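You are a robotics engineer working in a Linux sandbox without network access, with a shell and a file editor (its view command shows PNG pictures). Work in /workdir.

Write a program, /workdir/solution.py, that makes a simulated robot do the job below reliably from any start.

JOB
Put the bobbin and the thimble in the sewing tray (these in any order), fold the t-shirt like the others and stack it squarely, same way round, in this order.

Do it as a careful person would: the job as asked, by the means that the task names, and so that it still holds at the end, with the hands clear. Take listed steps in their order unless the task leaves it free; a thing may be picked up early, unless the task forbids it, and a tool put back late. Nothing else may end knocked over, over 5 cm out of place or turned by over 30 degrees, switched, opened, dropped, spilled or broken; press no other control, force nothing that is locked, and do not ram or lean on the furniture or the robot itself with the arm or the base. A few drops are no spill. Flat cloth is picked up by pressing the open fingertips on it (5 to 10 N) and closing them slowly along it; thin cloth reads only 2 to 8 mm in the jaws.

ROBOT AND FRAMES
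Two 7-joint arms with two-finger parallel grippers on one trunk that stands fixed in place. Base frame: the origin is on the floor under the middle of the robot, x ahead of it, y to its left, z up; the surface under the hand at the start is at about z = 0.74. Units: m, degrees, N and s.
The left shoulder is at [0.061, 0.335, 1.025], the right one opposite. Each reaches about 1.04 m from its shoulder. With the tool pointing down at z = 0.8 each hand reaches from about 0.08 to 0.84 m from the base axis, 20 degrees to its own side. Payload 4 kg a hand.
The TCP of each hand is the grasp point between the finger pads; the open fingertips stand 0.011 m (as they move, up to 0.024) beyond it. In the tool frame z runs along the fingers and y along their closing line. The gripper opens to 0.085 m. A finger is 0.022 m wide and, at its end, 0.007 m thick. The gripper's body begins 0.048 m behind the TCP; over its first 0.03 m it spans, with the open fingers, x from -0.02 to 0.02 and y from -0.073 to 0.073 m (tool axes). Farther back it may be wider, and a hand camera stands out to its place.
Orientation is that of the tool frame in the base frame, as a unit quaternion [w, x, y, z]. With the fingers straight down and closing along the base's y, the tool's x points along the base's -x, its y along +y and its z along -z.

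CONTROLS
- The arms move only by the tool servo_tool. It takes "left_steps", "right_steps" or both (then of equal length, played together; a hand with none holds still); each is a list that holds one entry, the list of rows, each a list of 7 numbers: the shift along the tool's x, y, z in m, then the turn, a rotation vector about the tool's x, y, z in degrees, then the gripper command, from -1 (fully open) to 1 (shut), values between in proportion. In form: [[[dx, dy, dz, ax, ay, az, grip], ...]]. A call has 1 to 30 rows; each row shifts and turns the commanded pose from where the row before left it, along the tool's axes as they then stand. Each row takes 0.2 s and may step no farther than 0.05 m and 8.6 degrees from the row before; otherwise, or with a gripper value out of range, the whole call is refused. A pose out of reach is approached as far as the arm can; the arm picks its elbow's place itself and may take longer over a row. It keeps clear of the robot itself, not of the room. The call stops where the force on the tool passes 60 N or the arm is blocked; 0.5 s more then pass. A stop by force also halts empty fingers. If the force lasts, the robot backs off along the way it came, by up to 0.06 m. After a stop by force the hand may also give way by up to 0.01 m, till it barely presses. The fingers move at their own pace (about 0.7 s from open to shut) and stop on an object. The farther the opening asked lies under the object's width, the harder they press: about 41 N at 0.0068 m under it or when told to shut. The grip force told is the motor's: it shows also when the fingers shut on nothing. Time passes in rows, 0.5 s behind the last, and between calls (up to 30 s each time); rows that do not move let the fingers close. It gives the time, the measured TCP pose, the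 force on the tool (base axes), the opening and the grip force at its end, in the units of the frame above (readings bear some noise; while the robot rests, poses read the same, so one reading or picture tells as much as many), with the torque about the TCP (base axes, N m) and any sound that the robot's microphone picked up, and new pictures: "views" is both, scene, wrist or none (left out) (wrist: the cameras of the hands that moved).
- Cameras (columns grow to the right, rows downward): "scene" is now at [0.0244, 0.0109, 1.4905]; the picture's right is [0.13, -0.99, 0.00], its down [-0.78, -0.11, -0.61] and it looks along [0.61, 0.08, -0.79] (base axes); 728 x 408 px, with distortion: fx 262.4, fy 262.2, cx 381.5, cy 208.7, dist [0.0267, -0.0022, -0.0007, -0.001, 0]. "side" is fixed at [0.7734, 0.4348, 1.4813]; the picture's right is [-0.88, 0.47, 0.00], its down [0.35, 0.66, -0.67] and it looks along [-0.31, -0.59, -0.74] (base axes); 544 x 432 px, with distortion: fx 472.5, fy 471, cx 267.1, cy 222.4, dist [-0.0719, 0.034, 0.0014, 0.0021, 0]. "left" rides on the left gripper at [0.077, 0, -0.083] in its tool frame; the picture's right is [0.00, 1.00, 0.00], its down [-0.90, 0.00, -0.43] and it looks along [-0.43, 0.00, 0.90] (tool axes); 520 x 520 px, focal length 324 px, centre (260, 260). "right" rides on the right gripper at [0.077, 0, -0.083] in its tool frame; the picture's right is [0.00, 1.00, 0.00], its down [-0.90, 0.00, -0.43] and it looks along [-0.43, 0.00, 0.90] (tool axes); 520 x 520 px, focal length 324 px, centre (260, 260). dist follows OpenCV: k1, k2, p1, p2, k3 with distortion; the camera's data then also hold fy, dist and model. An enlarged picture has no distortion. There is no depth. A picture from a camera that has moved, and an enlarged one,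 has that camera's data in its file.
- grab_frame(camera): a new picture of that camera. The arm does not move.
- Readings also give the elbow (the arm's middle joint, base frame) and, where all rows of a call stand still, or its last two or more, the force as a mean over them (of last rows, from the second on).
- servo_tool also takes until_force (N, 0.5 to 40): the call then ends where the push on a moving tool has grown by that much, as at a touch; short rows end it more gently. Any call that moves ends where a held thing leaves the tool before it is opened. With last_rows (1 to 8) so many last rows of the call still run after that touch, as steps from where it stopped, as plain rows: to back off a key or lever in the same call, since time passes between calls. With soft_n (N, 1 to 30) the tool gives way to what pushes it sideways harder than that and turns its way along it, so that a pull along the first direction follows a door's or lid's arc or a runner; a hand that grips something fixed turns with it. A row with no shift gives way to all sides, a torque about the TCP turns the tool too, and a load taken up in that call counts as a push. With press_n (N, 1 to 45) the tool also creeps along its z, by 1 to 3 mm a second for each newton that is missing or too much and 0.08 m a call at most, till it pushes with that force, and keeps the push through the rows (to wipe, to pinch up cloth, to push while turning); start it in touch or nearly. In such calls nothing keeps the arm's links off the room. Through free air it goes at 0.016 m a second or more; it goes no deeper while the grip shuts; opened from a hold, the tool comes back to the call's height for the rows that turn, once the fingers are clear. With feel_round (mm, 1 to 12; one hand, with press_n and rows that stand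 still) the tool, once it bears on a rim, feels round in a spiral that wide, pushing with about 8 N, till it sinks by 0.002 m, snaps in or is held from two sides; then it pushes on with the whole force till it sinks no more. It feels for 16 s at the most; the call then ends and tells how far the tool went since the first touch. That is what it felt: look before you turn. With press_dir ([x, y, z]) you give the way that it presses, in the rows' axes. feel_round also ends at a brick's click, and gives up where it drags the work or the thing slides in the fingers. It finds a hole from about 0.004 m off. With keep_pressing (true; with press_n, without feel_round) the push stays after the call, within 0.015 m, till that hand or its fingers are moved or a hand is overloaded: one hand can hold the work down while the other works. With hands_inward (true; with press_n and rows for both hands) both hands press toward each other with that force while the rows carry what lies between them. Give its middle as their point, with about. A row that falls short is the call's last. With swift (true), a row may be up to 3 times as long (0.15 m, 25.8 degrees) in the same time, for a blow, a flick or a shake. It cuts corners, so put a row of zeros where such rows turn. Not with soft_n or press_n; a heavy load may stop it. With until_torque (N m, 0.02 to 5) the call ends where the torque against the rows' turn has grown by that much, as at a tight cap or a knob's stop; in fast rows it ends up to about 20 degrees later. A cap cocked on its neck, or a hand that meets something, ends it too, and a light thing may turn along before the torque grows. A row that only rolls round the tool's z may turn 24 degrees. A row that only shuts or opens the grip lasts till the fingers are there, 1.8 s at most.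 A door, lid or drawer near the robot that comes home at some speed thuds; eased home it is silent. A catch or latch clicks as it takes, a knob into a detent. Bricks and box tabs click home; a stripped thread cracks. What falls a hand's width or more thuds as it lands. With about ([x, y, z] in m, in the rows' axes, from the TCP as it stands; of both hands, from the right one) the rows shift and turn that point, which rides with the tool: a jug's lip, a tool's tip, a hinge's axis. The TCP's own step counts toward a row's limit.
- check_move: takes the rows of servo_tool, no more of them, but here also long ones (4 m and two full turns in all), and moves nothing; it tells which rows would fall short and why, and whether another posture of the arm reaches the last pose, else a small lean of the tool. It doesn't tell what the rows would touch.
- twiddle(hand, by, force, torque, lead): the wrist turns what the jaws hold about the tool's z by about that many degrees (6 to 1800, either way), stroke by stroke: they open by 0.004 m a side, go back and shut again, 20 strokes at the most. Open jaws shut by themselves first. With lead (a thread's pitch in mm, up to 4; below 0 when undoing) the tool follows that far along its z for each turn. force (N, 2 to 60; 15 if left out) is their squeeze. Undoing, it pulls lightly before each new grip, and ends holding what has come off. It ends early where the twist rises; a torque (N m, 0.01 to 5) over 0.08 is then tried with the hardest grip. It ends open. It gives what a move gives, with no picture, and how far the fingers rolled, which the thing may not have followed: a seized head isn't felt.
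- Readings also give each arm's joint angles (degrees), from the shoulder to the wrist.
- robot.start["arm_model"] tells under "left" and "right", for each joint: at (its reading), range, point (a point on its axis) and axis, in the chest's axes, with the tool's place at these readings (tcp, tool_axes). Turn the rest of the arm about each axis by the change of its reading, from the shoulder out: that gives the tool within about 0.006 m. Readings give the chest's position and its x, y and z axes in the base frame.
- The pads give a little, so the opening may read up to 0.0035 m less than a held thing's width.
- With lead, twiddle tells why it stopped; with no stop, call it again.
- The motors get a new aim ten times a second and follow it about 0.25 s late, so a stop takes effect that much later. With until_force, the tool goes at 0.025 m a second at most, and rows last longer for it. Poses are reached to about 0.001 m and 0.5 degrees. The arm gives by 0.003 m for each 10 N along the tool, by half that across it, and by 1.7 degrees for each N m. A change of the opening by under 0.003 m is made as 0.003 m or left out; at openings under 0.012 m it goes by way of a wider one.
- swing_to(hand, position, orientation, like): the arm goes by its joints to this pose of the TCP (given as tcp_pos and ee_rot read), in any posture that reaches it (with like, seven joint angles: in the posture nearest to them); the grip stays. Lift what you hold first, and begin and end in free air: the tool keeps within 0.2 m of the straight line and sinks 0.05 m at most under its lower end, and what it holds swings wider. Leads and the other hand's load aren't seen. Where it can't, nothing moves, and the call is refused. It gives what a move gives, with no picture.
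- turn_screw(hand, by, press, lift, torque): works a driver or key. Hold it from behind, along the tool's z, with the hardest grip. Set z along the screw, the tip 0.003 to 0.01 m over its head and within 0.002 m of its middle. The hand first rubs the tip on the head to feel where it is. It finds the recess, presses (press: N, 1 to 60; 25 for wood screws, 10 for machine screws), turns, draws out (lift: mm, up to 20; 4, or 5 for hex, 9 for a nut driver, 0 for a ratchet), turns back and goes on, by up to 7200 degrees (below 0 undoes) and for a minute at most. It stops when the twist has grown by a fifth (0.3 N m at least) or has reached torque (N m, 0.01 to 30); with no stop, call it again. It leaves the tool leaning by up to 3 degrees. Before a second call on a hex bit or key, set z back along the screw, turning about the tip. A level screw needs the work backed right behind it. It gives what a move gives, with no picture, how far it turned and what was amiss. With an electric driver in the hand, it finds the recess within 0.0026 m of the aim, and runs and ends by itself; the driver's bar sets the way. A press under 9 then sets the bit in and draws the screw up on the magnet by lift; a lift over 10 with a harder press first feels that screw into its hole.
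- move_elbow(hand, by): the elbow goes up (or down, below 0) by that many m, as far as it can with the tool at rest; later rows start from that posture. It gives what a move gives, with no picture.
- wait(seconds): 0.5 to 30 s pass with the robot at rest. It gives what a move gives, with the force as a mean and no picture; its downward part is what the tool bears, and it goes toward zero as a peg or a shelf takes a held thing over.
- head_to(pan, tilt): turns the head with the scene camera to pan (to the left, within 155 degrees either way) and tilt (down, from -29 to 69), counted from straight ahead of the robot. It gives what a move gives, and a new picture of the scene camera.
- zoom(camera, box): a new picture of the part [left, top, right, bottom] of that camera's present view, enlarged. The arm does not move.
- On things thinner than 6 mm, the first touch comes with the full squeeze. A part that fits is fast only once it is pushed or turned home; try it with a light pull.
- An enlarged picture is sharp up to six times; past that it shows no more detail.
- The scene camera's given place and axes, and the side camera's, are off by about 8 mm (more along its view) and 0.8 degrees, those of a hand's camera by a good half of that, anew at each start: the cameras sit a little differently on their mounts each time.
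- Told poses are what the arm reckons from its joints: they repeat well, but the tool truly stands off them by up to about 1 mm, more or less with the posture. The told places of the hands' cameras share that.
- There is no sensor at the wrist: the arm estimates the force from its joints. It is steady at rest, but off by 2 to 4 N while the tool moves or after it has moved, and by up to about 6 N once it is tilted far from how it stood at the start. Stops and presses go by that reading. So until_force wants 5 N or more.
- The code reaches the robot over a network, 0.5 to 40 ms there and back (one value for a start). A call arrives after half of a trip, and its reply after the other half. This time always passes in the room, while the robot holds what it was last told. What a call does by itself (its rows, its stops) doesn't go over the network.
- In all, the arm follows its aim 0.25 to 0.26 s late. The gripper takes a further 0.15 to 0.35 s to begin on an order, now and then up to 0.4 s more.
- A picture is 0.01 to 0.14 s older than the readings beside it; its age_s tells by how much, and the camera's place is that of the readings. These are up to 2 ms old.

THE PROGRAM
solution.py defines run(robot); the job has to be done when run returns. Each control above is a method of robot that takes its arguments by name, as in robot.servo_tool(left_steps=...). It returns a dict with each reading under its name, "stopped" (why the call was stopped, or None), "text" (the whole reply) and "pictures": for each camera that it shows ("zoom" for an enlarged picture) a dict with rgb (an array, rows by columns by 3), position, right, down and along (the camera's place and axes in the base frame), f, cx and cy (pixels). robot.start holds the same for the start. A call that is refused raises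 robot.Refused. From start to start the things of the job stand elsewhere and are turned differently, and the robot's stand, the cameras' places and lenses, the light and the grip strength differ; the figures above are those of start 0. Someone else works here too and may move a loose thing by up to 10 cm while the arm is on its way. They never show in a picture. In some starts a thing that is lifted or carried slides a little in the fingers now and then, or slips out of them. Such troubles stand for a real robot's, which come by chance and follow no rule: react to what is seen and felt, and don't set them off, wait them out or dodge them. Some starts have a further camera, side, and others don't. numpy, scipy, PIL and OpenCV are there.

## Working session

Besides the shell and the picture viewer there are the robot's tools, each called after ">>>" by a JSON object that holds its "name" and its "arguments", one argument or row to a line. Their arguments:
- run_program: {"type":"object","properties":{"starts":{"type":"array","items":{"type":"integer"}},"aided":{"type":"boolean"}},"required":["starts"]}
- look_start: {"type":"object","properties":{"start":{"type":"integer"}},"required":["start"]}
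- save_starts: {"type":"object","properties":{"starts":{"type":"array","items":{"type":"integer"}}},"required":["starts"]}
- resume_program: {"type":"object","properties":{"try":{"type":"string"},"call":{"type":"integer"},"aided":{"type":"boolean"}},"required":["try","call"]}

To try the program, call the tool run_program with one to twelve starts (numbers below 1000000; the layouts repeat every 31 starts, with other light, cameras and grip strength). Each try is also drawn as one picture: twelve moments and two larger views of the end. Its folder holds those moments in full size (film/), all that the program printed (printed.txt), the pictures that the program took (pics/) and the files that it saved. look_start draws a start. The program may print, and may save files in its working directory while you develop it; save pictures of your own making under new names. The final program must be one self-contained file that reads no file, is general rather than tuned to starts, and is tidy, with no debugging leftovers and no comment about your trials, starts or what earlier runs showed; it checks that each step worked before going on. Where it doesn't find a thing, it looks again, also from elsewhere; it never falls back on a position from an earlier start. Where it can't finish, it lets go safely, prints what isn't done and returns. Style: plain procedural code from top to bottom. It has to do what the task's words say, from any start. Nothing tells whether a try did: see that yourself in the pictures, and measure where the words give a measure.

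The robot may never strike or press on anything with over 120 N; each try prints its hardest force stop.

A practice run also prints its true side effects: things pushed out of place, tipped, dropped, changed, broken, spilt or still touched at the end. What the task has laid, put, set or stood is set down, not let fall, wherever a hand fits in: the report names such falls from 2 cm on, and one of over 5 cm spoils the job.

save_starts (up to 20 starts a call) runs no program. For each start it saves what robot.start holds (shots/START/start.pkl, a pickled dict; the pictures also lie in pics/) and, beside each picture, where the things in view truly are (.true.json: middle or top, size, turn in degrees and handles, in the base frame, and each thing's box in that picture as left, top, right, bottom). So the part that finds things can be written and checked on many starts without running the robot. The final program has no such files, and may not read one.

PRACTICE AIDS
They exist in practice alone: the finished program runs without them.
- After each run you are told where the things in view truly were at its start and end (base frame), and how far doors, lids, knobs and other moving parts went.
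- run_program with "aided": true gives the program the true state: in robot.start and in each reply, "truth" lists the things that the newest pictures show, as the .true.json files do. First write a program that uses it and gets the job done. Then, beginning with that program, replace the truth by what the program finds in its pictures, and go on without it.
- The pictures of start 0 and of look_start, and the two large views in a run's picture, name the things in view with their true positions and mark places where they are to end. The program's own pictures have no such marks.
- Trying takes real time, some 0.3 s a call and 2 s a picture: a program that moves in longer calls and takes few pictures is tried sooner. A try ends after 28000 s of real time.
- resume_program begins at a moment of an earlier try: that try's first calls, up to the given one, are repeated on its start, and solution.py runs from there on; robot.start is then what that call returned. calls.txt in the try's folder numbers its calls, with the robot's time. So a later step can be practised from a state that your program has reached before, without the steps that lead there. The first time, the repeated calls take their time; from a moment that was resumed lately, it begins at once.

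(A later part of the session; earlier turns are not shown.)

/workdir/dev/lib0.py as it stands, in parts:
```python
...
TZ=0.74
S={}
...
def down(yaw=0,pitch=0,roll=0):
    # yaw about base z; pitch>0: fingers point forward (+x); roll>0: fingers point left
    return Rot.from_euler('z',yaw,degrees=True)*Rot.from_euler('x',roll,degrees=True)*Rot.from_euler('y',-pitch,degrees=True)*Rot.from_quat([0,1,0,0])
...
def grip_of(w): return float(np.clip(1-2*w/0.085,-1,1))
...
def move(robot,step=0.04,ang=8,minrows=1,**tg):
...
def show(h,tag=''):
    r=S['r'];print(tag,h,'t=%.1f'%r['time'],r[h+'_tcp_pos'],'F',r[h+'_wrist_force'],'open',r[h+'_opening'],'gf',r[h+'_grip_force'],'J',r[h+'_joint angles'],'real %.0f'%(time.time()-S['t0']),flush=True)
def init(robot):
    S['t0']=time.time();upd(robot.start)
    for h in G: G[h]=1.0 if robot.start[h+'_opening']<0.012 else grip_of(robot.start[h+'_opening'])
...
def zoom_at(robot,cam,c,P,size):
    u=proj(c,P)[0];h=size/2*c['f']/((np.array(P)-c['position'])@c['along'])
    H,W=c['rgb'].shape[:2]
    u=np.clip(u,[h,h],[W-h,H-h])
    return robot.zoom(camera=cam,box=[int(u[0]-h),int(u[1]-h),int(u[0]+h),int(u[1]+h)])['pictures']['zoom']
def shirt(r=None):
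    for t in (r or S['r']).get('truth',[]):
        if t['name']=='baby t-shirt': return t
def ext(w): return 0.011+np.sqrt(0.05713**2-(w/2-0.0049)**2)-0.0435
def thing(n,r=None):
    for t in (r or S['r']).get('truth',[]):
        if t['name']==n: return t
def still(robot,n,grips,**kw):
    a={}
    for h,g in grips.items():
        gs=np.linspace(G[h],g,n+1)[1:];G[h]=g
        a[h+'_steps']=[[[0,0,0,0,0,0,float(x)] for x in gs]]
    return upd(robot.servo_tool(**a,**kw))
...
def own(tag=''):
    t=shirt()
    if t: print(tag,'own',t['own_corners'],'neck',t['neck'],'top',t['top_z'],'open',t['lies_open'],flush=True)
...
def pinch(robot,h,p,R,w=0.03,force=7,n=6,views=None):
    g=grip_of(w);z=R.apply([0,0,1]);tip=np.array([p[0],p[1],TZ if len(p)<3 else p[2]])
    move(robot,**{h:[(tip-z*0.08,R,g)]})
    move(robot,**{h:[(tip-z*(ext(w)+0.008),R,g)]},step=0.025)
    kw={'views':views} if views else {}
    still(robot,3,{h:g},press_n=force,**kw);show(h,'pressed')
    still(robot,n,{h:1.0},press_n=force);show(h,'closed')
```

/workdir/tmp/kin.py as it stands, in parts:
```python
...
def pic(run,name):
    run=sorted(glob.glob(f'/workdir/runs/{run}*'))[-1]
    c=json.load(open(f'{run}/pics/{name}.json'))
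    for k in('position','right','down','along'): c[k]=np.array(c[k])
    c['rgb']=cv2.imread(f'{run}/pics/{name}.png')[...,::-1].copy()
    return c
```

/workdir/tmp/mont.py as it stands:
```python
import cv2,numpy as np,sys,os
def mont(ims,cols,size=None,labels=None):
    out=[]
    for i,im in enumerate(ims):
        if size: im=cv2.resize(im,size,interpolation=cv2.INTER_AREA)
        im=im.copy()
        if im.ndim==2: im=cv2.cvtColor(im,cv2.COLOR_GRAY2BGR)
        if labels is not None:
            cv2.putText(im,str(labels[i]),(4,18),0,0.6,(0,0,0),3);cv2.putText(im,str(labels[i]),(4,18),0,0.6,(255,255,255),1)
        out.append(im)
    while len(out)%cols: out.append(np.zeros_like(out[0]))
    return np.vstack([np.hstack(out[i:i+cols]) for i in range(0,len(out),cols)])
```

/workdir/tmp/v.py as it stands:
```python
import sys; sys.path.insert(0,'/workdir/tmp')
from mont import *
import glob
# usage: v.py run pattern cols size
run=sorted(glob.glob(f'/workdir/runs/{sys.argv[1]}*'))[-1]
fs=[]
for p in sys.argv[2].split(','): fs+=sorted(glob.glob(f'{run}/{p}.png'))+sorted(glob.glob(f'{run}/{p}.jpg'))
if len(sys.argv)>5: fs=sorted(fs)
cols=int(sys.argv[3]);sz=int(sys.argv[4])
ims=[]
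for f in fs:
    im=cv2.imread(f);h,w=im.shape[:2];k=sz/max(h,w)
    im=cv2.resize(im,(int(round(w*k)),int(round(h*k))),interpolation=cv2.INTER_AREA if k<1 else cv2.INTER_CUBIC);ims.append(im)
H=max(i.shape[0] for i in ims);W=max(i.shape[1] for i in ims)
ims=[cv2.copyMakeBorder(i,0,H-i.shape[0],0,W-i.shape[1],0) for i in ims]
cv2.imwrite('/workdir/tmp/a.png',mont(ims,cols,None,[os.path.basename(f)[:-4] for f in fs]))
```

View /workdir/tmp/a.png

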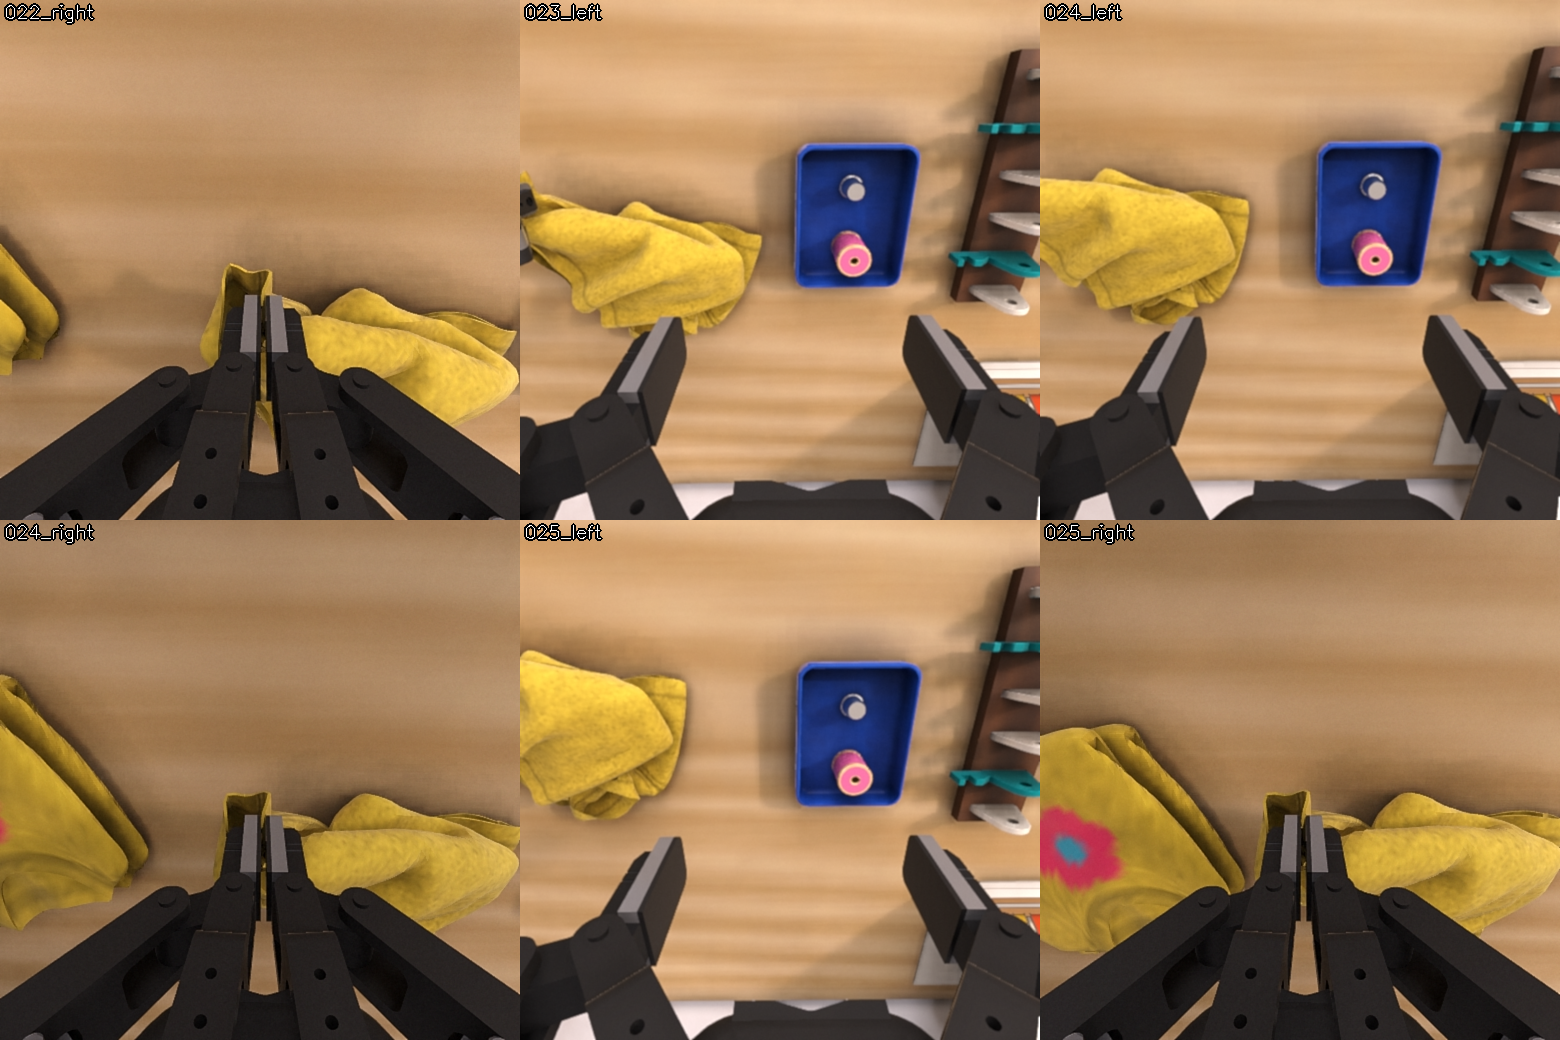

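```bash
cd /workdir; cat > dev/e1.py <<'E'
def run(robot):
    init(robot)
    pinch(robot,'left',[0.504,-0.02],down(0),views='wrist')
    move(robot,right=([0.45,-0.19,0.95],),left=([0.5,0.0,0.95],),step=0.03);own()
    move(robot,right=([0.5,-0.19,1.1],),left=([0.5,0.03,1.1],),step=0.03,views='both');own()
    robot.head_to(pan=-8,tilt=45)
    for d in (0.02,0.04):
        move(robot,right=([0.5,-0.19,1.1],),left=([0.5,0.03+d,1.1],),step=0.01,views='scene');own();show('left');show('right')
    c=S['r']['pictures']['scene']
    zoom_at(robot,'scene',c,[0.5,-0.07,0.95],0.5)
E
cat dev/lib0.py dev/e1.py > solution.py; tail -4 runs/008*/calls.txt
```

```text
16 32.4 s servo_tool
17 33.7 s servo_tool
18 34.9 s servo_tool
19 36.0 s servo_tool
```

>>> {"name": "resume_program", "arguments": {
  "try": "008_start1",
  "call": 19,
  "aided": true
}}

```text
start 1: the program ran to its end; ended at 55 s after 10 calls; force stops 0; side effects: baby tee is still touched; picture: runs/009_start1/film.png
truly, at the start (base frame, m): bobbin middle [0.41, -0.063, 0.759], turned 29.0 degrees; tee tray top [0.532, 0.14, 0.744], turned 0.0 degrees; thimble middle [0.453, -0.006, 0.751], turned -49.0 degrees; baby t-shirt middle [0.579, -0.047, 0.763], its own corners (two of the hem, then the upper outer ends) [[0.636, -0.095, 0.775], [0.484, -0.1, 0.742], [0.563, 0.049, 0.741], [0.655, -0.077, 0.767]], the middle of its top edge [0.647, -0.091, 0.742], 25% lying open; folded baby t-shirt middle [0.507, -0.346, 0.77], turned -66.0 degrees; folded baby t-shirt middle [0.513, -0.334, 0.75], turned -69.0 degrees; sewing tray middle [0.532, 0.14, 0.754], turned 0.0 degrees; end cheek middle [0.455, 0.275, 0.771], turned 0.0 degrees; reel divider middle [0.417, 0.29, 0.771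], turned 0.0 degrees; reel divider middle [0.493, 0.29, 0.771], turned 0.0 degrees; reel divider middle [0.531, 0.29, 0.771], turned 0.0 degrees; end cheek middle [0.569, 0.275, 0.771], turned 0.0 degrees; upright holder middle [0.512, 0.29, 0.747], turned 0.0 degrees; reel divider middle [0.607, 0.29, 0.771], turned 0.0 degrees
truly, at the end (base frame, m): bobbin middle [0.562, 0.141, 0.763], turned 28.0 degrees; tee tray top [0.532, 0.14, 0.744], turned 0.0 degrees; thimble middle [0.504, 0.14, 0.755], turned -48.0 degrees; baby t-shirt middle [0.513, -0.014, 1.021], its own corners (two of the hem, then the upper outer ends) [[0.558, -0.012, 0.987], [0.491, -0.184, 1.057], [0.488, 0.072, 1.071], [0.517, 0.087, 0.927]], the middle of its top edge [0.493, -0.007, 0.916], 21% lying open; sewing tray middle [0.532, 0.14, 0.754], turned 0.0 degrees; folded baby t-shirt middle [0.507, -0.346, 0.77], turned -66.0 degrees; folded baby t-shirt middle [0.513, -0.334, 0.75], turned -69.0 degrees; end cheek middle [0.455, 0.275, 0.771], turned 0.0 degrees; reel divider middle [0.493, 0.29, 0.771], turned 0.0 degrees; reel divider middle [0.531, 0.29, 0.771], turned 0.0 degrees; end cheek middle [0.569, 0.275, 0.771], turned 0.0 degrees; reel divider middle [0.417, 0.29, 0.771], turned 0.0 degrees; reel divider middle [0.607, 0.29, 0.771], turned 0.0 degrees; upright holder middle [0.512, 0.29, 0.747], turned 0.0 degrees
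pressed left t=39.6 [0.5047, -0.0207, 0.7685] F [-3.8, 3.1, 6.3] open 0.03 gf 0.3 J [24.7, 54.5, -25.1, 79.7, 26.1, 51.0, 123.1] real 24
closed left t=47.3 [0.5051, -0.0215, 0.7691] F [-1.5, 0.7, 7.1] open 0.0036 gf 3.6 J [24.9, 54.6, -25.1, 79.4, 26.2, 51.3, 122.9] real 80
 own [[0.557, -0.056, 0.814], [0.444, -0.2, 0.911], [0.488, 0.004, 0.917], [0.539, 0.03, 0.774]] neck [0.492, -0.036, 0.752] top 0.932 open 0.2
 own [[0.566, -0.023, 0.969], [0.497, -0.196, 1.06], [0.487, 0.031, 1.071], [0.527, 0.058, 0.928]] neck [0.501, -0.025, 0.909] top 1.083 open 0.2
 own [[0.557, -0.019, 0.974], [0.494, -0.189, 1.058], [0.488, 0.051, 1.071], [0.526, 0.075, 0.928]] neck [0.493, -0.015, 0.912] top 1.085 open 0.2
 left t=53.5 [0.4998, 0.0492, 1.1003] F [-1.1, 0.9, 0.3] open 0.0021 gf 32.3 J [16.4, 32.9, -33.4, 56.3, 17.2, 94.8, 136.0] real 121
 right t=53.5 [0.4997, -0.1897, 1.1004] F [-0.4, -0.2, -1.4] open 0.0021 gf 31.7 J [-14.2, 29.9, -57.5, 69.8, 24.8, 92.8, 141.9] real 121
 own [[0.558, -0.012, 0.986], [0.491, -0.184, 1.057], [0.488, 0.072, 1.071], [0.517, 0.088, 0.927]] neck [0.493, -0.008, 0.916] top 1.084 open 0.21
 left t=54.6 [0.5002, 0.0701, 1.1] F [-0.2, -1.0, -2.1] open 0.0021 gf 32.0 J [13.3, 31.3, -33.8, 59.1, 16.5, 93.6, 138.0] real 129
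 right t=54.6 [0.5004, -0.1897, 1.0995] F [-0.8, 1.5, -1.0] open 0.0021 gf 31.6 J [-14.3, 30.0, -57.5, 69.8, 24.9, 92.6, 142.0] real 129
```

```bash
cd /workdir; python3 tmp/v.py 009 'pics/0[234]?_left,pics/0[234]?_right,pics/0[234]?_zoom,film/11*' 3 520 s
```

```text
(no output)
```

View /workdir/tmp/a.png

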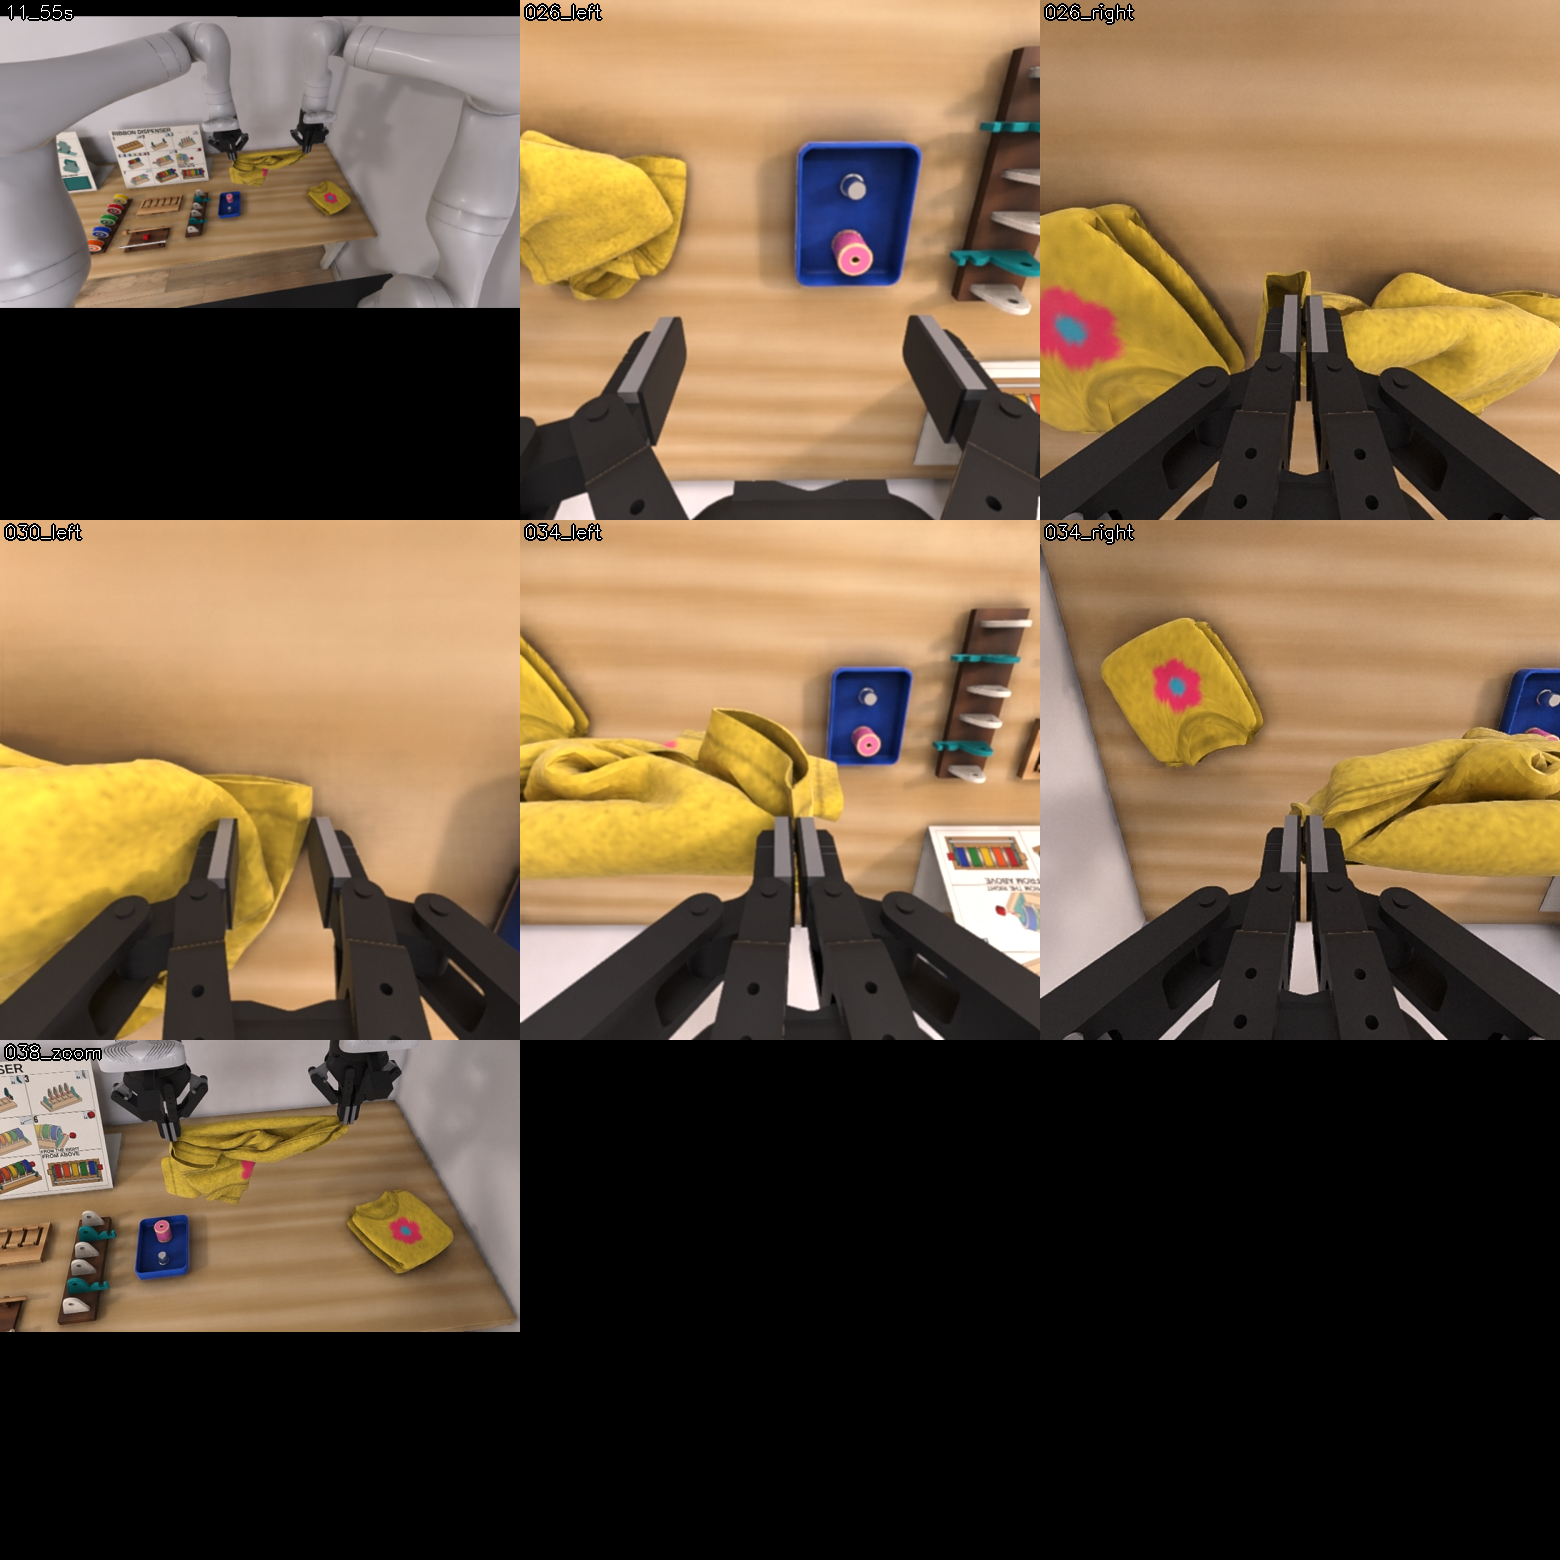

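```bash
cd /workdir; cat >> tmp/kin.py <<'E'
def ray(c,u):
    d=c['along']+c['right']*(u[0]-c['cx'])/c['f']+c['down']*(u[1]-c['cy'])/c.get('fy',c['f']);return d/np.linalg.norm(d)
def tri(obs):
    A=np.zeros((3,3));b=np.zeros(3)
    for c,u in obs:
        d=ray(c,u);M=np.eye(3)-np.outer(d,d);A+=M;b+=M@c['position']
    return np.linalg.solve(A,b)
def onz(c,u,z):
    d=ray(c,u);return c['position']+d*(z-c['position'][2])/d[2]
E
python3 -c "
import sys; sys.path.insert(0,'tmp')
from kin import *
np.set_printoptions(precision=4,suppress=True)
c={k:pic('005',k+'_zoom') for k in ['004','007','009','011','014']}
o1=np.array([0.625,-0.151]);e=np.array([0.105,0.131]);e/=np.linalg.norm(e);M=np.array([e,[-e[1],e[0]]])
def pr(n,p): print(n,p,M@(p[:2]-o1))
pr('pleat',tri([(c['014'],(215,200)),(c['007'],(185,347))]))
pr('own1',tri([(c['014'],(482,188)),(c['007'],(205,10)),(c['004'],(193,18)),(c['009'],(55,298))]))
pr('own2',tri([(c['009'],(240,7)),(c['004'],(472,222)),(c['011'],(145,31))]))
pr('own0',tri([(c['014'],(143,163)),(c['009'],(355,378)),(c['004'],(142,358))]))
pr('seam1',onz(c['004'],(217,110),0.742));pr('hem1',onz(c['004'],(140,30),0.745))
pr('shoulder',onz(c['009'],(320,50),0.742));pr('cuff',onz(c['009'],(205,75),0.742))
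pr('overh',tri([(c['009'],(255,57)),(c['004'],(455,262))]))
"
```

```text
pleat [ 0.7433 -0.1697  0.8022] [ 0.0594 -0.104 ]
own1 [ 0.6235 -0.1457  0.7512] [0.0032 0.0045]
own2 [ 0.7194 -0.0119  0.747 ] [0.1675 0.0133]
own0 [ 0.7743 -0.1742  0.7823] [ 0.0753 -0.131 ]
seam1 [ 0.6647 -0.137   0.742 ] [ 0.0358 -0.0223]
hem1 [ 0.6296 -0.1685  0.745 ] [-0.0108 -0.0145]
shoulder [ 0.7541 -0.0291  0.742 ] [ 0.1759 -0.0245]
cuff [ 0.7035 -0.039   0.742 ] [0.1365 0.0088]
overh [ 0.7248 -0.0304  0.7772] [ 0.1566 -0.0024]
```

```bash
cd /workdir; cat > dev/lib1.py <<'E'
def pinch(robot,h,p,R,w=0.03,force=7,n=4,views=None):
    g=grip_of(w);z=R.apply([0,0,1]);tip=np.array([p[0],p[1],TZ if len(p)<3 else p[2]])
    move(robot,**{h:[(tip-z*0.1,R,g)]})
    move(robot,**{h:[(tip-z*(ext(w)+0.005),R,g)]},step=0.025)
    kw={'views':views} if views else {}
    still(robot,2,{h:g},press_n=force,**kw);show(h,'pressed')
    still(robot,1,{h:1.0},press_n=force,**kw);show(h,'closed')
def heapframe(robot):
    o=np.array(thing('baby t-shirt',robot.start)['own_corners']);e=o[2,:2]-o[1,:2];e/=np.linalg.norm(e)
    M=np.array([e,[-e[1],e[0]]]).T
    return (lambda a,b:o[1,:2]+M@[a,b]),np.degrees(np.arctan2(e[1],e[0]))
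def top_view(robot,h,x,y):
    return move(robot,**{h:([x-0.1,y,1.02],down(0),-1)},views='wrist')
E
cat > dev/e1.py <<'E'
def run(robot):
    init(robot)
    v={0.488:0,0.558:1,0.539:2,0.557:3}[thing('baby t-shirt',robot.start)['centre'][0]]
    H,hy=heapframe(robot)
    print('variant',v,time.strftime('%X'))
    if v==0:
        pinch(robot,'left',H(0.166,0.0),down(hy-90+15),w=0.02,views='wrist')
        move(robot,left=([*H(0.2,0.0),0.80],),step=0.02,views='wrist');own()
        o=np.array(shirt()['own_corners'])
        p=o[1,:2]+H(0.008,-0.016)-H(0,0)
        pinch(robot,'right',p,down(0),w=0.025,views='wrist')
        move(robot,right=([0.45,-0.2,0.95],),left=([0.47,0.0,0.95],),step=0.03);own()
        move(robot,right=([0.55,-0.21,1.12],),left=([0.55,0.04,1.12],down(0)),step=0.03,views='both');own()
        robot.head_to(pan=-8,tilt=45)
        move(robot,right=[([0.62,-0.21,0.98],),([0.5,-0.21,0.86],),([0.36,-0.21,0.78],)],left=[([0.62,0.04,0.98],),([0.5,0.04,0.86],),([0.36,0.04,0.78],)],step=0.03);own()
        still(robot,1,{'left':grip_of(0.03),'right':grip_of(0.03)})
        move(robot,right=([0.36,-0.21,0.9],),left=([0.36,0.04,0.9],))
        move(robot,right=([0.42,-0.1,1.05],down(0),-1),left=([0.4,0.2,1.05],),views='wrist');own()
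    if v==1:
        move(robot,left=([0.45,0.1,1.0],down(20),-1))
        p=H(0.008,-0.016)
        pinch(robot,'right',p,down(0),w=0.025,views='wrist')
        for z in (0.86,0.9,0.94,0.98):
            move(robot,right=([*p,z],),left=(None,),step=0.03,views='wrist');own()
        move(robot,right=([0.62,-0.1,1.17],),step=0.04);own()
        move(robot,right=[([0.62,-0.1,1.12],),([0.55,-0.1,0.95],),([0.36,-0.1,0.79],)],step=0.03,views='wrist');own()
        move(robot,left=([0.45,0.02,1.03],down(0)),views='wrist');own()
    if v in(2,3):
        if v==2:
            p=H(0.059,-0.098);g=grip_of(0.04);R=down(hy-90+20)
            move(robot,left=([0.45,0.25,1.05],))
            move(robot,right=([*p,0.9],R,g),views='wrist')
            move(robot,right=([*p,0.808],R,g),step=0.02,views='wrist')
        else:
            p=H(0.078,-0.126);g=grip_of(0.025);R=down(hy-90+20)
            move(robot,left=([0.45,0.25,1.05],))
            move(robot,right=([*p,0.9],R,g),views='wrist')
            move(robot,right=([*p,0.792],R,g),step=0.02,views='wrist')
        still(robot,1,{'right':1.0},views='wrist');show('right');own()
        move(robot,right=([*p,0.88],),step=0.02,views='wrist');own()
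        move(robot,right=([*p,0.96],),left=([0.42,0.08,0.98],down(20)),step=0.03,views='wrist');own()
    print('end',time.strftime('%X'))
E
cat dev/lib0.py dev/lib1.py dev/e1.py > solution.py
```

```text
(no output)
```

>>> {"name": "run_program", "arguments": {
  "starts": [3,17,11,19],
  "aided": true
}}

```text
start 3: the program ran to its end; ended at 30 s after 16 calls; force stops 0; side effects: none; picture: runs/010_start3/film.png
truly, at the start (base frame, m): bobbin middle [0.308, 0.007, 0.759], turned -77.0 degrees; tee tray top [0.432, 0.14, 0.744], turned 0.0 degrees; thimble middle [0.286, -0.13, 0.751], turned 156.0 degrees; baby t-shirt middle [0.488, -0.17, 0.763], its own corners (two of the hem, then the upper outer ends) [[0.542, -0.22, 0.775], [0.39, -0.217, 0.742], [0.477, -0.073, 0.741], [0.562, -0.204, 0.767]], the middle of its top edge [0.553, -0.218, 0.742], 25% lying open; folded baby t-shirt middle [0.492, -0.349, 0.77], turned -93.0 degrees; sewing tray middle [0.432, 0.14, 0.754], turned 0.0 degrees; folded baby t-shirt middle [0.5, -0.349, 0.75], turned -96.0 degrees; reel divider middle [0.507, 0.29, 0.771], turned 0.0 degrees; end cheek middle [0.469, 0.275, 0.771], turned 0.0 degrees; reel divider middle [0.431, 0.29, 0.771], turned 0.0 degrees; reel divider middle [0.393, 0.29, 0.771], turned 0.0 degrees; upright holder middle [0.412, 0.29, 0.747], turned 0.0 degrees; end cheek middle [0.355, 0.275, 0.771], turned 0.0 degrees; reel divider middle [0.317, 0.29, 0.771], turned 0.0 degrees; dispenser leaflet middle [0.711, 0.475, 0.873], turned -90.0 degrees; dispenser board middle [0.481, 0.475, 0.75], turned -90.0 degrees
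truly, at the end (base frame, m): bobbin middle [0.308, 0.007, 0.759], turned -77.0 degrees; tee tray top [0.432, 0.14, 0.744], turned 0.0 degrees; thimble middle [0.286, -0.13, 0.751], turned 156.0 degrees; baby t-shirt middle [0.487, -0.106, 0.75], its own corners (two of the hem, then the upper outer ends) [[0.57, -0.273, 0.757], [0.341, -0.222, 0.742], [0.357, 0.04, 0.748], [0.577, -0.111, 0.741]], the middle of its top edge [0.56, -0.003, 0.745], 72% lying open; reel divider middle [0.393, 0.29, 0.771], turned 0.0 degrees; reel divider middle [0.431, 0.29, 0.771], turned 0.0 degrees; end cheek middle [0.355, 0.275, 0.771], turned 0.0 degrees; end cheek middle [0.469, 0.275, 0.771], turned 0.0 degrees; reel divider middle [0.317, 0.29, 0.771], turned 0.0 degrees; sewing tray middle [0.432, 0.14, 0.754], turned 0.0 degrees; reel divider middle [0.507, 0.29, 0.771], turned 0.0 degrees; upright holder middle [0.412, 0.29, 0.747], turned 0.0 degrees; folded baby t-shirt middle [0.492, -0.349, 0.77], turned -93.0 degrees; folded baby t-shirt middle [0.5, -0.349, 0.75], turned -96.0 degrees; rod knob middle [0.317, 0.475, 0.759], turned -180.0 degrees; guide bar middle [0.285, 0.475, 0.764], turned -180.0 degrees
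variant 0 11:11:11
pressed left t=4.5 [0.4766, -0.0751, 0.7685] F [-1.8, 1.4, 6.7] open 0.0201 gf 0.0 J [29.4, 57.1, -29.2, 75.7, 30.4, 54.5, 130.9] real 15
closed left t=5.7 [0.4759, -0.0755, 0.7674] F [-1.9, 0.5, 5.0] open 0.0015 gf 31.7 J [29.3, 57.2, -29.3, 75.7, 30.4, 54.4, 131.1] real 23
 own [[0.542, -0.205, 0.764], [0.388, -0.208, 0.742], [0.491, -0.048, 0.766], [0.582, -0.196, 0.746]] neck [0.551, -0.213, 0.742] top 0.806 open 0.26
pressed right t=10.3 [0.4059, -0.21, 0.7671] F [2.3, -0.2, 3.0] open 0.0248 gf 0.0 J [-7.6, 42.6, -37.8, 121.0, 49.6, 32.9, 113.4] real 124
closed right t=15.9 [0.4058, -0.2093, 0.7664] F [-0.8, -0.6, 7.2] open 0.0032 gf 12.2 J [-7.1, 42.6, -37.5, 121.0, 49.8, 32.8, 112.8] real 190
 own [[0.497, -0.121, 0.744], [0.439, -0.201, 0.923], [0.464, 0.0, 0.919], [0.534, -0.091, 0.741]] neck [0.501, -0.106, 0.743] top 0.934 open 0.22
 own [[0.556, -0.249, 0.876], [0.541, -0.211, 1.093], [0.546, 0.035, 1.091], [0.592, -0.112, 0.742]] neck [0.58, 0.011, 0.888] top 1.105 open 0.18
 own [[0.57, -0.273, 0.757], [0.35, -0.21, 0.755], [0.358, 0.039, 0.746], [0.577, -0.111, 0.741]] neck [0.56, -0.003, 0.746] top 0.783 open 0.68
 own [[0.57, -0.273, 0.757], [0.341, -0.222, 0.742], [0.357, 0.04, 0.748], [0.577, -0.111, 0.741]] neck [0.56, -0.003, 0.745] top 0.783 open 0.72
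end 11:15:42

start 17: the program ran to its end; ended at 19 s after 12 calls; force stops 0; side effects: baby tee is still touched; picture: runs/010_start17/film.png
truly, at the start (base frame, m): bobbin middle [0.43, 0.023, 0.759], turned -110.0 degrees; tee tray top [0.532, 0.14, 0.744], turned 0.0 degrees; thimble middle [0.346, -0.013, 0.751], turned 47.0 degrees; baby t-shirt middle [0.558, -0.14, 0.763], its own corners (two of the hem, then the upper outer ends) [[0.61, -0.192, 0.775], [0.458, -0.184, 0.742], [0.55, -0.043, 0.741], [0.631, -0.177, 0.767]], the middle of its top edge [0.621, -0.19, 0.742], 25% lying open; end cheek middle [0.455, 0.275, 0.771], turned 0.0 degrees; reel divider middle [0.417, 0.29, 0.771], turned 0.0 degrees; sewing tray middle [0.532, 0.14, 0.754], turned 0.0 degrees; reel divider middle [0.493, 0.29, 0.771], turned 0.0 degrees; folded baby t-shirt middle [0.654, -0.332, 0.77], turned -62.0 degrees; reel divider middle [0.531, 0.29, 0.771], turned 0.0 degrees; end cheek middle [0.569, 0.275, 0.771], turned 0.0 degrees; upright holder middle [0.512, 0.29, 0.747], turned 0.0 degrees; folded baby t-shirt middle [0.659, -0.321, 0.75], turned -65.0 degrees; reel divider middle [0.607, 0.29, 0.771], turned 0.0 degrees
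truly, at the end (base frame, m): bobbin middle [0.43, 0.023, 0.759], turned -110.0 degrees; tee tray top [0.532, 0.14, 0.744], turned 0.0 degrees; thimble middle [0.346, -0.013, 0.751], turned 47.0 degrees; baby t-shirt middle [0.556, -0.095, 0.76], its own corners (two of the hem, then the upper outer ends) [[0.575, -0.139, 0.742], [0.386, -0.102, 0.742], [0.579, -0.034, 0.741], [0.649, -0.098, 0.741]], the middle of its top edge [0.562, -0.074, 0.741], 38% lying open; sewing tray middle [0.532, 0.14, 0.754], turned 0.0 degrees; end cheek middle [0.455, 0.275, 0.771], turned 0.0 degrees; folded baby t-shirt middle [0.659, -0.321, 0.75], turned -65.0 degrees; folded baby t-shirt middle [0.654, -0.332, 0.77], turned -62.0 degrees; reel divider middle [0.417, 0.29, 0.771], turned 0.0 degrees; reel divider middle [0.493, 0.29, 0.771], turned 0.0 degrees; reel divider middle [0.531, 0.29, 0.771], turned 0.0 degrees; end cheek middle [0.569, 0.275, 0.771], turned 0.0 degrees; upright holder middle [0.512, 0.29, 0.747], turned 0.0 degrees; reel divider middle [0.607, 0.29, 0.771], turned 0.0 degrees
variant 1 11:11:14
pressed right t=4.9 [0.4755, -0.1856, 0.7661] F [0.1, 0.2, 3.6] open 0.0247 gf 0.1 J [-9.0, 50.5, -44.2, 106.4, 50.1, 44.7, 117.2] real 15
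closed right t=7.0 [0.4758, -0.1857, 0.7662] F [0.0, -1.5, 8.2] open 0.0016 gf 35.0 J [-9.0, 50.3, -44.0, 106.8, 50.4, 44.2, 116.8] real 41
 own [[0.605, -0.193, 0.774], [0.462, -0.177, 0.82], [0.55, -0.043, 0.741], [0.627, -0.178, 0.768]] neck [0.619, -0.191, 0.742] top 0.846 open 0.24
 own [[0.605, -0.194, 0.774], [0.463, -0.185, 0.86], [0.55, -0.043, 0.741], [0.626, -0.178, 0.768]] neck [0.619, -0.192, 0.742] top 0.883 open 0.23
 own [[0.606, -0.198, 0.772], [0.466, -0.187, 0.894], [0.525, -0.052, 0.745], [0.625, -0.179, 0.767]] neck [0.617, -0.196, 0.742] top 0.923 open 0.23
 own [[0.593, -0.208, 0.771], [0.464, -0.186, 0.938], [0.485, -0.077, 0.743], [0.607, -0.188, 0.767]] neck [0.6, -0.207, 0.742] top 0.963 open 0.2
 own [[0.568, -0.136, 0.906], [0.591, -0.103, 1.1], [0.617, -0.057, 0.871], [0.654, -0.125, 0.745]] neck [0.575, -0.064, 0.806] top 1.13 open 0.15
 own [[0.575, -0.139, 0.742], [0.386, -0.102, 0.742], [0.579, -0.034, 0.741], [0.649, -0.098, 0.741]] neck [0.562, -0.074, 0.741] top 0.797 open 0.38
 own [[0.575, -0.139, 0.742], [0.386, -0.102, 0.742], [0.579, -0.034, 0.741], [0.649, -0.098, 0.741]] neck [0.562, -0.074, 0.741] top 0.797 open 0.38
end 11:14:31

start 11: the program ran to its end; ended at 9 s after 6 calls; force stops 0; side effects: baby tee is still touched; picture: runs/010_start11/film.png
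truly, at the start (base frame, m): bobbin middle [0.382, -0.12, 0.759], turned -58.0 degrees; tee tray top [0.532, 0.14, 0.744], turned 0.0 degrees; thimble middle [0.388, 0.052, 0.751], turned 49.0 degrees; baby t-shirt middle [0.539, -0.112, 0.763], its own corners (two of the hem, then the upper outer ends) [[0.592, -0.163, 0.775], [0.441, -0.158, 0.742], [0.529, -0.015, 0.741], [0.613, -0.147, 0.767]], the middle of its top edge [0.603, -0.16, 0.742], 25% lying open; folded baby t-shirt middle [0.573, -0.333, 0.77], turned -117.0 degrees; folded baby t-shirt middle [0.581, -0.335, 0.75], turned -120.0 degrees; reel divider middle [0.493, 0.29, 0.771], turned 0.0 degrees; end cheek middle [0.455, 0.275, 0.771], turned 0.0 degrees; reel divider middle [0.531, 0.29, 0.771], turned 0.0 degrees; end cheek middle [0.569, 0.275, 0.771], turned 0.0 degrees; reel divider middle [0.417, 0.29, 0.771], turned 0.0 degrees; reel divider middle [0.607, 0.29, 0.771], turned 0.0 degrees; upright holder middle [0.512, 0.29, 0.747], turned 0.0 degrees; sewing tray middle [0.532, 0.14, 0.754], turned 0.0 degrees; rod knob middle [0.417, 0.475, 0.759], turned -180.0 degrees; guide bar middle [0.385, 0.475, 0.764], turned -180.0 degrees
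truly, at the end (base frame, m): bobbin middle [0.382, -0.12, 0.759], turned -58.0 degrees; tee tray top [0.532, 0.14, 0.744], turned 0.0 degrees; thimble middle [0.388, 0.052, 0.751], turned 49.0 degrees; baby t-shirt middle [0.548, -0.121, 0.807], its own corners (two of the hem, then the upper outer ends) [[0.531, -0.182, 0.898], [0.528, -0.219, 0.818], [0.528, -0.015, 0.741], [0.634, -0.145, 0.745]], the middle of its top edge [0.605, -0.161, 0.742], 23% lying open; folded baby t-shirt middle [0.573, -0.333, 0.77], turned -117.0 degrees; sewing tray middle [0.532, 0.14, 0.754], turned 0.0 degrees; folded baby t-shirt middle [0.581, -0.335, 0.75], turned -120.0 degrees; end cheek middle [0.455, 0.275, 0.771], turned 0.0 degrees; reel divider middle [0.417, 0.29, 0.771], turned 0.0 degrees; reel divider middle [0.493, 0.29, 0.771], turned 0.0 degrees; reel divider middle [0.531, 0.29, 0.771], turned 0.0 degrees; upright holder middle [0.512, 0.29, 0.747], turned 0.0 degrees; end cheek middle [0.569, 0.275, 0.771], turned 0.0 degrees; reel divider middle [0.607, 0.29, 0.771], turned 0.0 degrees
variant 2 11:11:16
 right t=5.7 [0.5556, -0.1588, 0.8083] F [1.3, 1.4, 1.1] open 0.0032 gf 39.2 J [-3.9, 51.3, -41.0, 87.5, 38.4, 55.7, 119.8] real 18
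 own [[0.593, -0.165, 0.771], [0.442, -0.162, 0.745], [0.529, -0.015, 0.741], [0.614, -0.146, 0.766]] neck [0.604, -0.161, 0.742] top 0.811 open 0.25
 own [[0.541, -0.187, 0.813], [0.476, -0.206, 0.751], [0.529, -0.015, 0.741], [0.634, -0.145, 0.745]] neck [0.605, -0.161, 0.742] top 0.88 open 0.24
 own [[0.531, -0.182, 0.898], [0.528, -0.219, 0.818], [0.528, -0.015, 0.741], [0.634, -0.145, 0.745]] neck [0.605, -0.161, 0.742] top 0.961 open 0.23
end 11:12:47

start 19: the program ran to its end; ended at 10 s after 6 calls; force stops 0; side effects: baby tee is still touched; picture: runs/010_start19/film.png
truly, at the start (base frame, m): bobbin middle [0.47, -0.067, 0.759], turned 98.0 degrees; tee tray top [0.482, 0.09, 0.744], turned 0.0 degrees; thimble middle [0.314, 0.005, 0.751], turned -105.0 degrees; baby t-shirt middle [0.557, -0.185, 0.763], its own corners (two of the hem, then the upper outer ends) [[0.61, -0.237, 0.775], [0.458, -0.23, 0.742], [0.548, -0.088, 0.741], [0.63, -0.221, 0.767]], the middle of its top edge [0.621, -0.234, 0.742], 25% lying open; end cheek middle [0.519, 0.225, 0.771], turned 0.0 degrees; reel divider middle [0.557, 0.24, 0.771], turned 0.0 degrees; reel divider middle [0.481, 0.24, 0.771], turned 0.0 degrees; sewing tray middle [0.482, 0.09, 0.754], turned 0.0 degrees; reel divider middle [0.443, 0.24, 0.771], turned 0.0 degrees; end cheek middle [0.405, 0.225, 0.771], turned 0.0 degrees; upright holder middle [0.462, 0.24, 0.747], turned 0.0 degrees; reel divider middle [0.367, 0.24, 0.771], turned 0.0 degrees; folded baby t-shirt middle [0.453, -0.436, 0.77], turned -92.0 degrees; folded baby t-shirt middle [0.461, -0.436, 0.75], turned -95.0 degrees; dispenser board middle [0.531, 0.425, 0.75], turned -90.0 degrees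; dispenser leaflet middle [0.761, 0.425, 0.873], turned -90.0 degrees
truly, at the end (base frame, m): bobbin middle [0.47, -0.067, 0.759], turned 98.0 degrees; tee tray top [0.482, 0.09, 0.744], turned 0.0 degrees; thimble middle [0.314, 0.005, 0.751], turned -105.0 degrees; baby t-shirt middle [0.566, -0.195, 0.785], its own corners (two of the hem, then the upper outer ends) [[0.609, -0.23, 0.931], [0.513, -0.295, 0.744], [0.548, -0.088, 0.741], [0.653, -0.219, 0.745]], the middle of its top edge [0.624, -0.236, 0.742], 25% lying open; sewing tray middle [0.482, 0.09, 0.754], turned 0.0 degrees; end cheek middle [0.405, 0.225, 0.771], turned 0.0 degrees; reel divider middle [0.443, 0.24, 0.771], turned 0.0 degrees; reel divider middle [0.367, 0.24, 0.771], turned 0.0 degrees; reel divider middle [0.481, 0.24, 0.771], turned 0.0 degrees; end cheek middle [0.519, 0.225, 0.771], turned 0.0 degrees; upright holder middle [0.462, 0.24, 0.747], turned 0.0 degrees; reel divider middle [0.557, 0.24, 0.771], turned 0.0 degrees; folded baby t-shirt middle [0.453, -0.436, 0.77], turned -92.0 degrees; folded baby t-shirt middle [0.461, -0.436, 0.75], turned -95.0 degrees; rod knob middle [0.368, 0.425, 0.759], turned -180.0 degrees; guide bar middle [0.336, 0.425, 0.764], turned -180.0 degrees
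variant 3 11:11:15
 right t=6.1 [0.6064, -0.2312, 0.792] F [-0.3, 0.0, 0.0] open 0.0024 gf 22.2 J [-10.8, 55.6, -39.9, 80.8, 38.5, 57.4, 130.1] real 18
 own [[0.609, -0.23, 0.763], [0.458, -0.23, 0.742], [0.548, -0.088, 0.741], [0.644, -0.217, 0.76]] neck [0.621, -0.235, 0.742] top 0.809 open 0.26
 own [[0.609, -0.231, 0.851], [0.458, -0.23, 0.742], [0.548, -0.088, 0.741], [0.651, -0.219, 0.745]] neck [0.622, -0.235, 0.742] top 0.87 open 0.26
 own [[0.609, -0.23, 0.931], [0.513, -0.295, 0.744], [0.548, -0.088, 0.741], [0.653, -0.219, 0.745]] neck [0.624, -0.236, 0.742] top 0.95 open 0.25
end 11:12:34
```

```bash
cd /workdir; ls runs; grep -h -E 'variant|^end' runs/01[0-3]*/printed.txt
```

```text
003_start14
004_start0
005_start0
006_start1
007_start1
008_start1
009_start1
010_start11
010_start17
010_start19
010_start3
variant 2 11:11:16
end 11:12:47
variant 1 11:11:14
end 11:14:31
variant 3 11:11:15
end 11:12:34
variant 0 11:11:11
end 11:15:42
```

```bash
cd /workdir; python3 tmp/v.py 010_start3 'pics/00[1-9]_*,pics/0[1-9]?_*' 4 400 s; cp tmp/a.png tmp/b.png; python3 tmp/v.py 010_start19 'pics/00[1-9]_*,pics/0[1-9]?_*' 3 400 s; cp tmp/a.png tmp/c.png;  python3 tmp/v.py 010_start17 'pics/00[1-9]_left,pics/0[1-9]?_*' 4 400 s
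```

```text
(no output)
```

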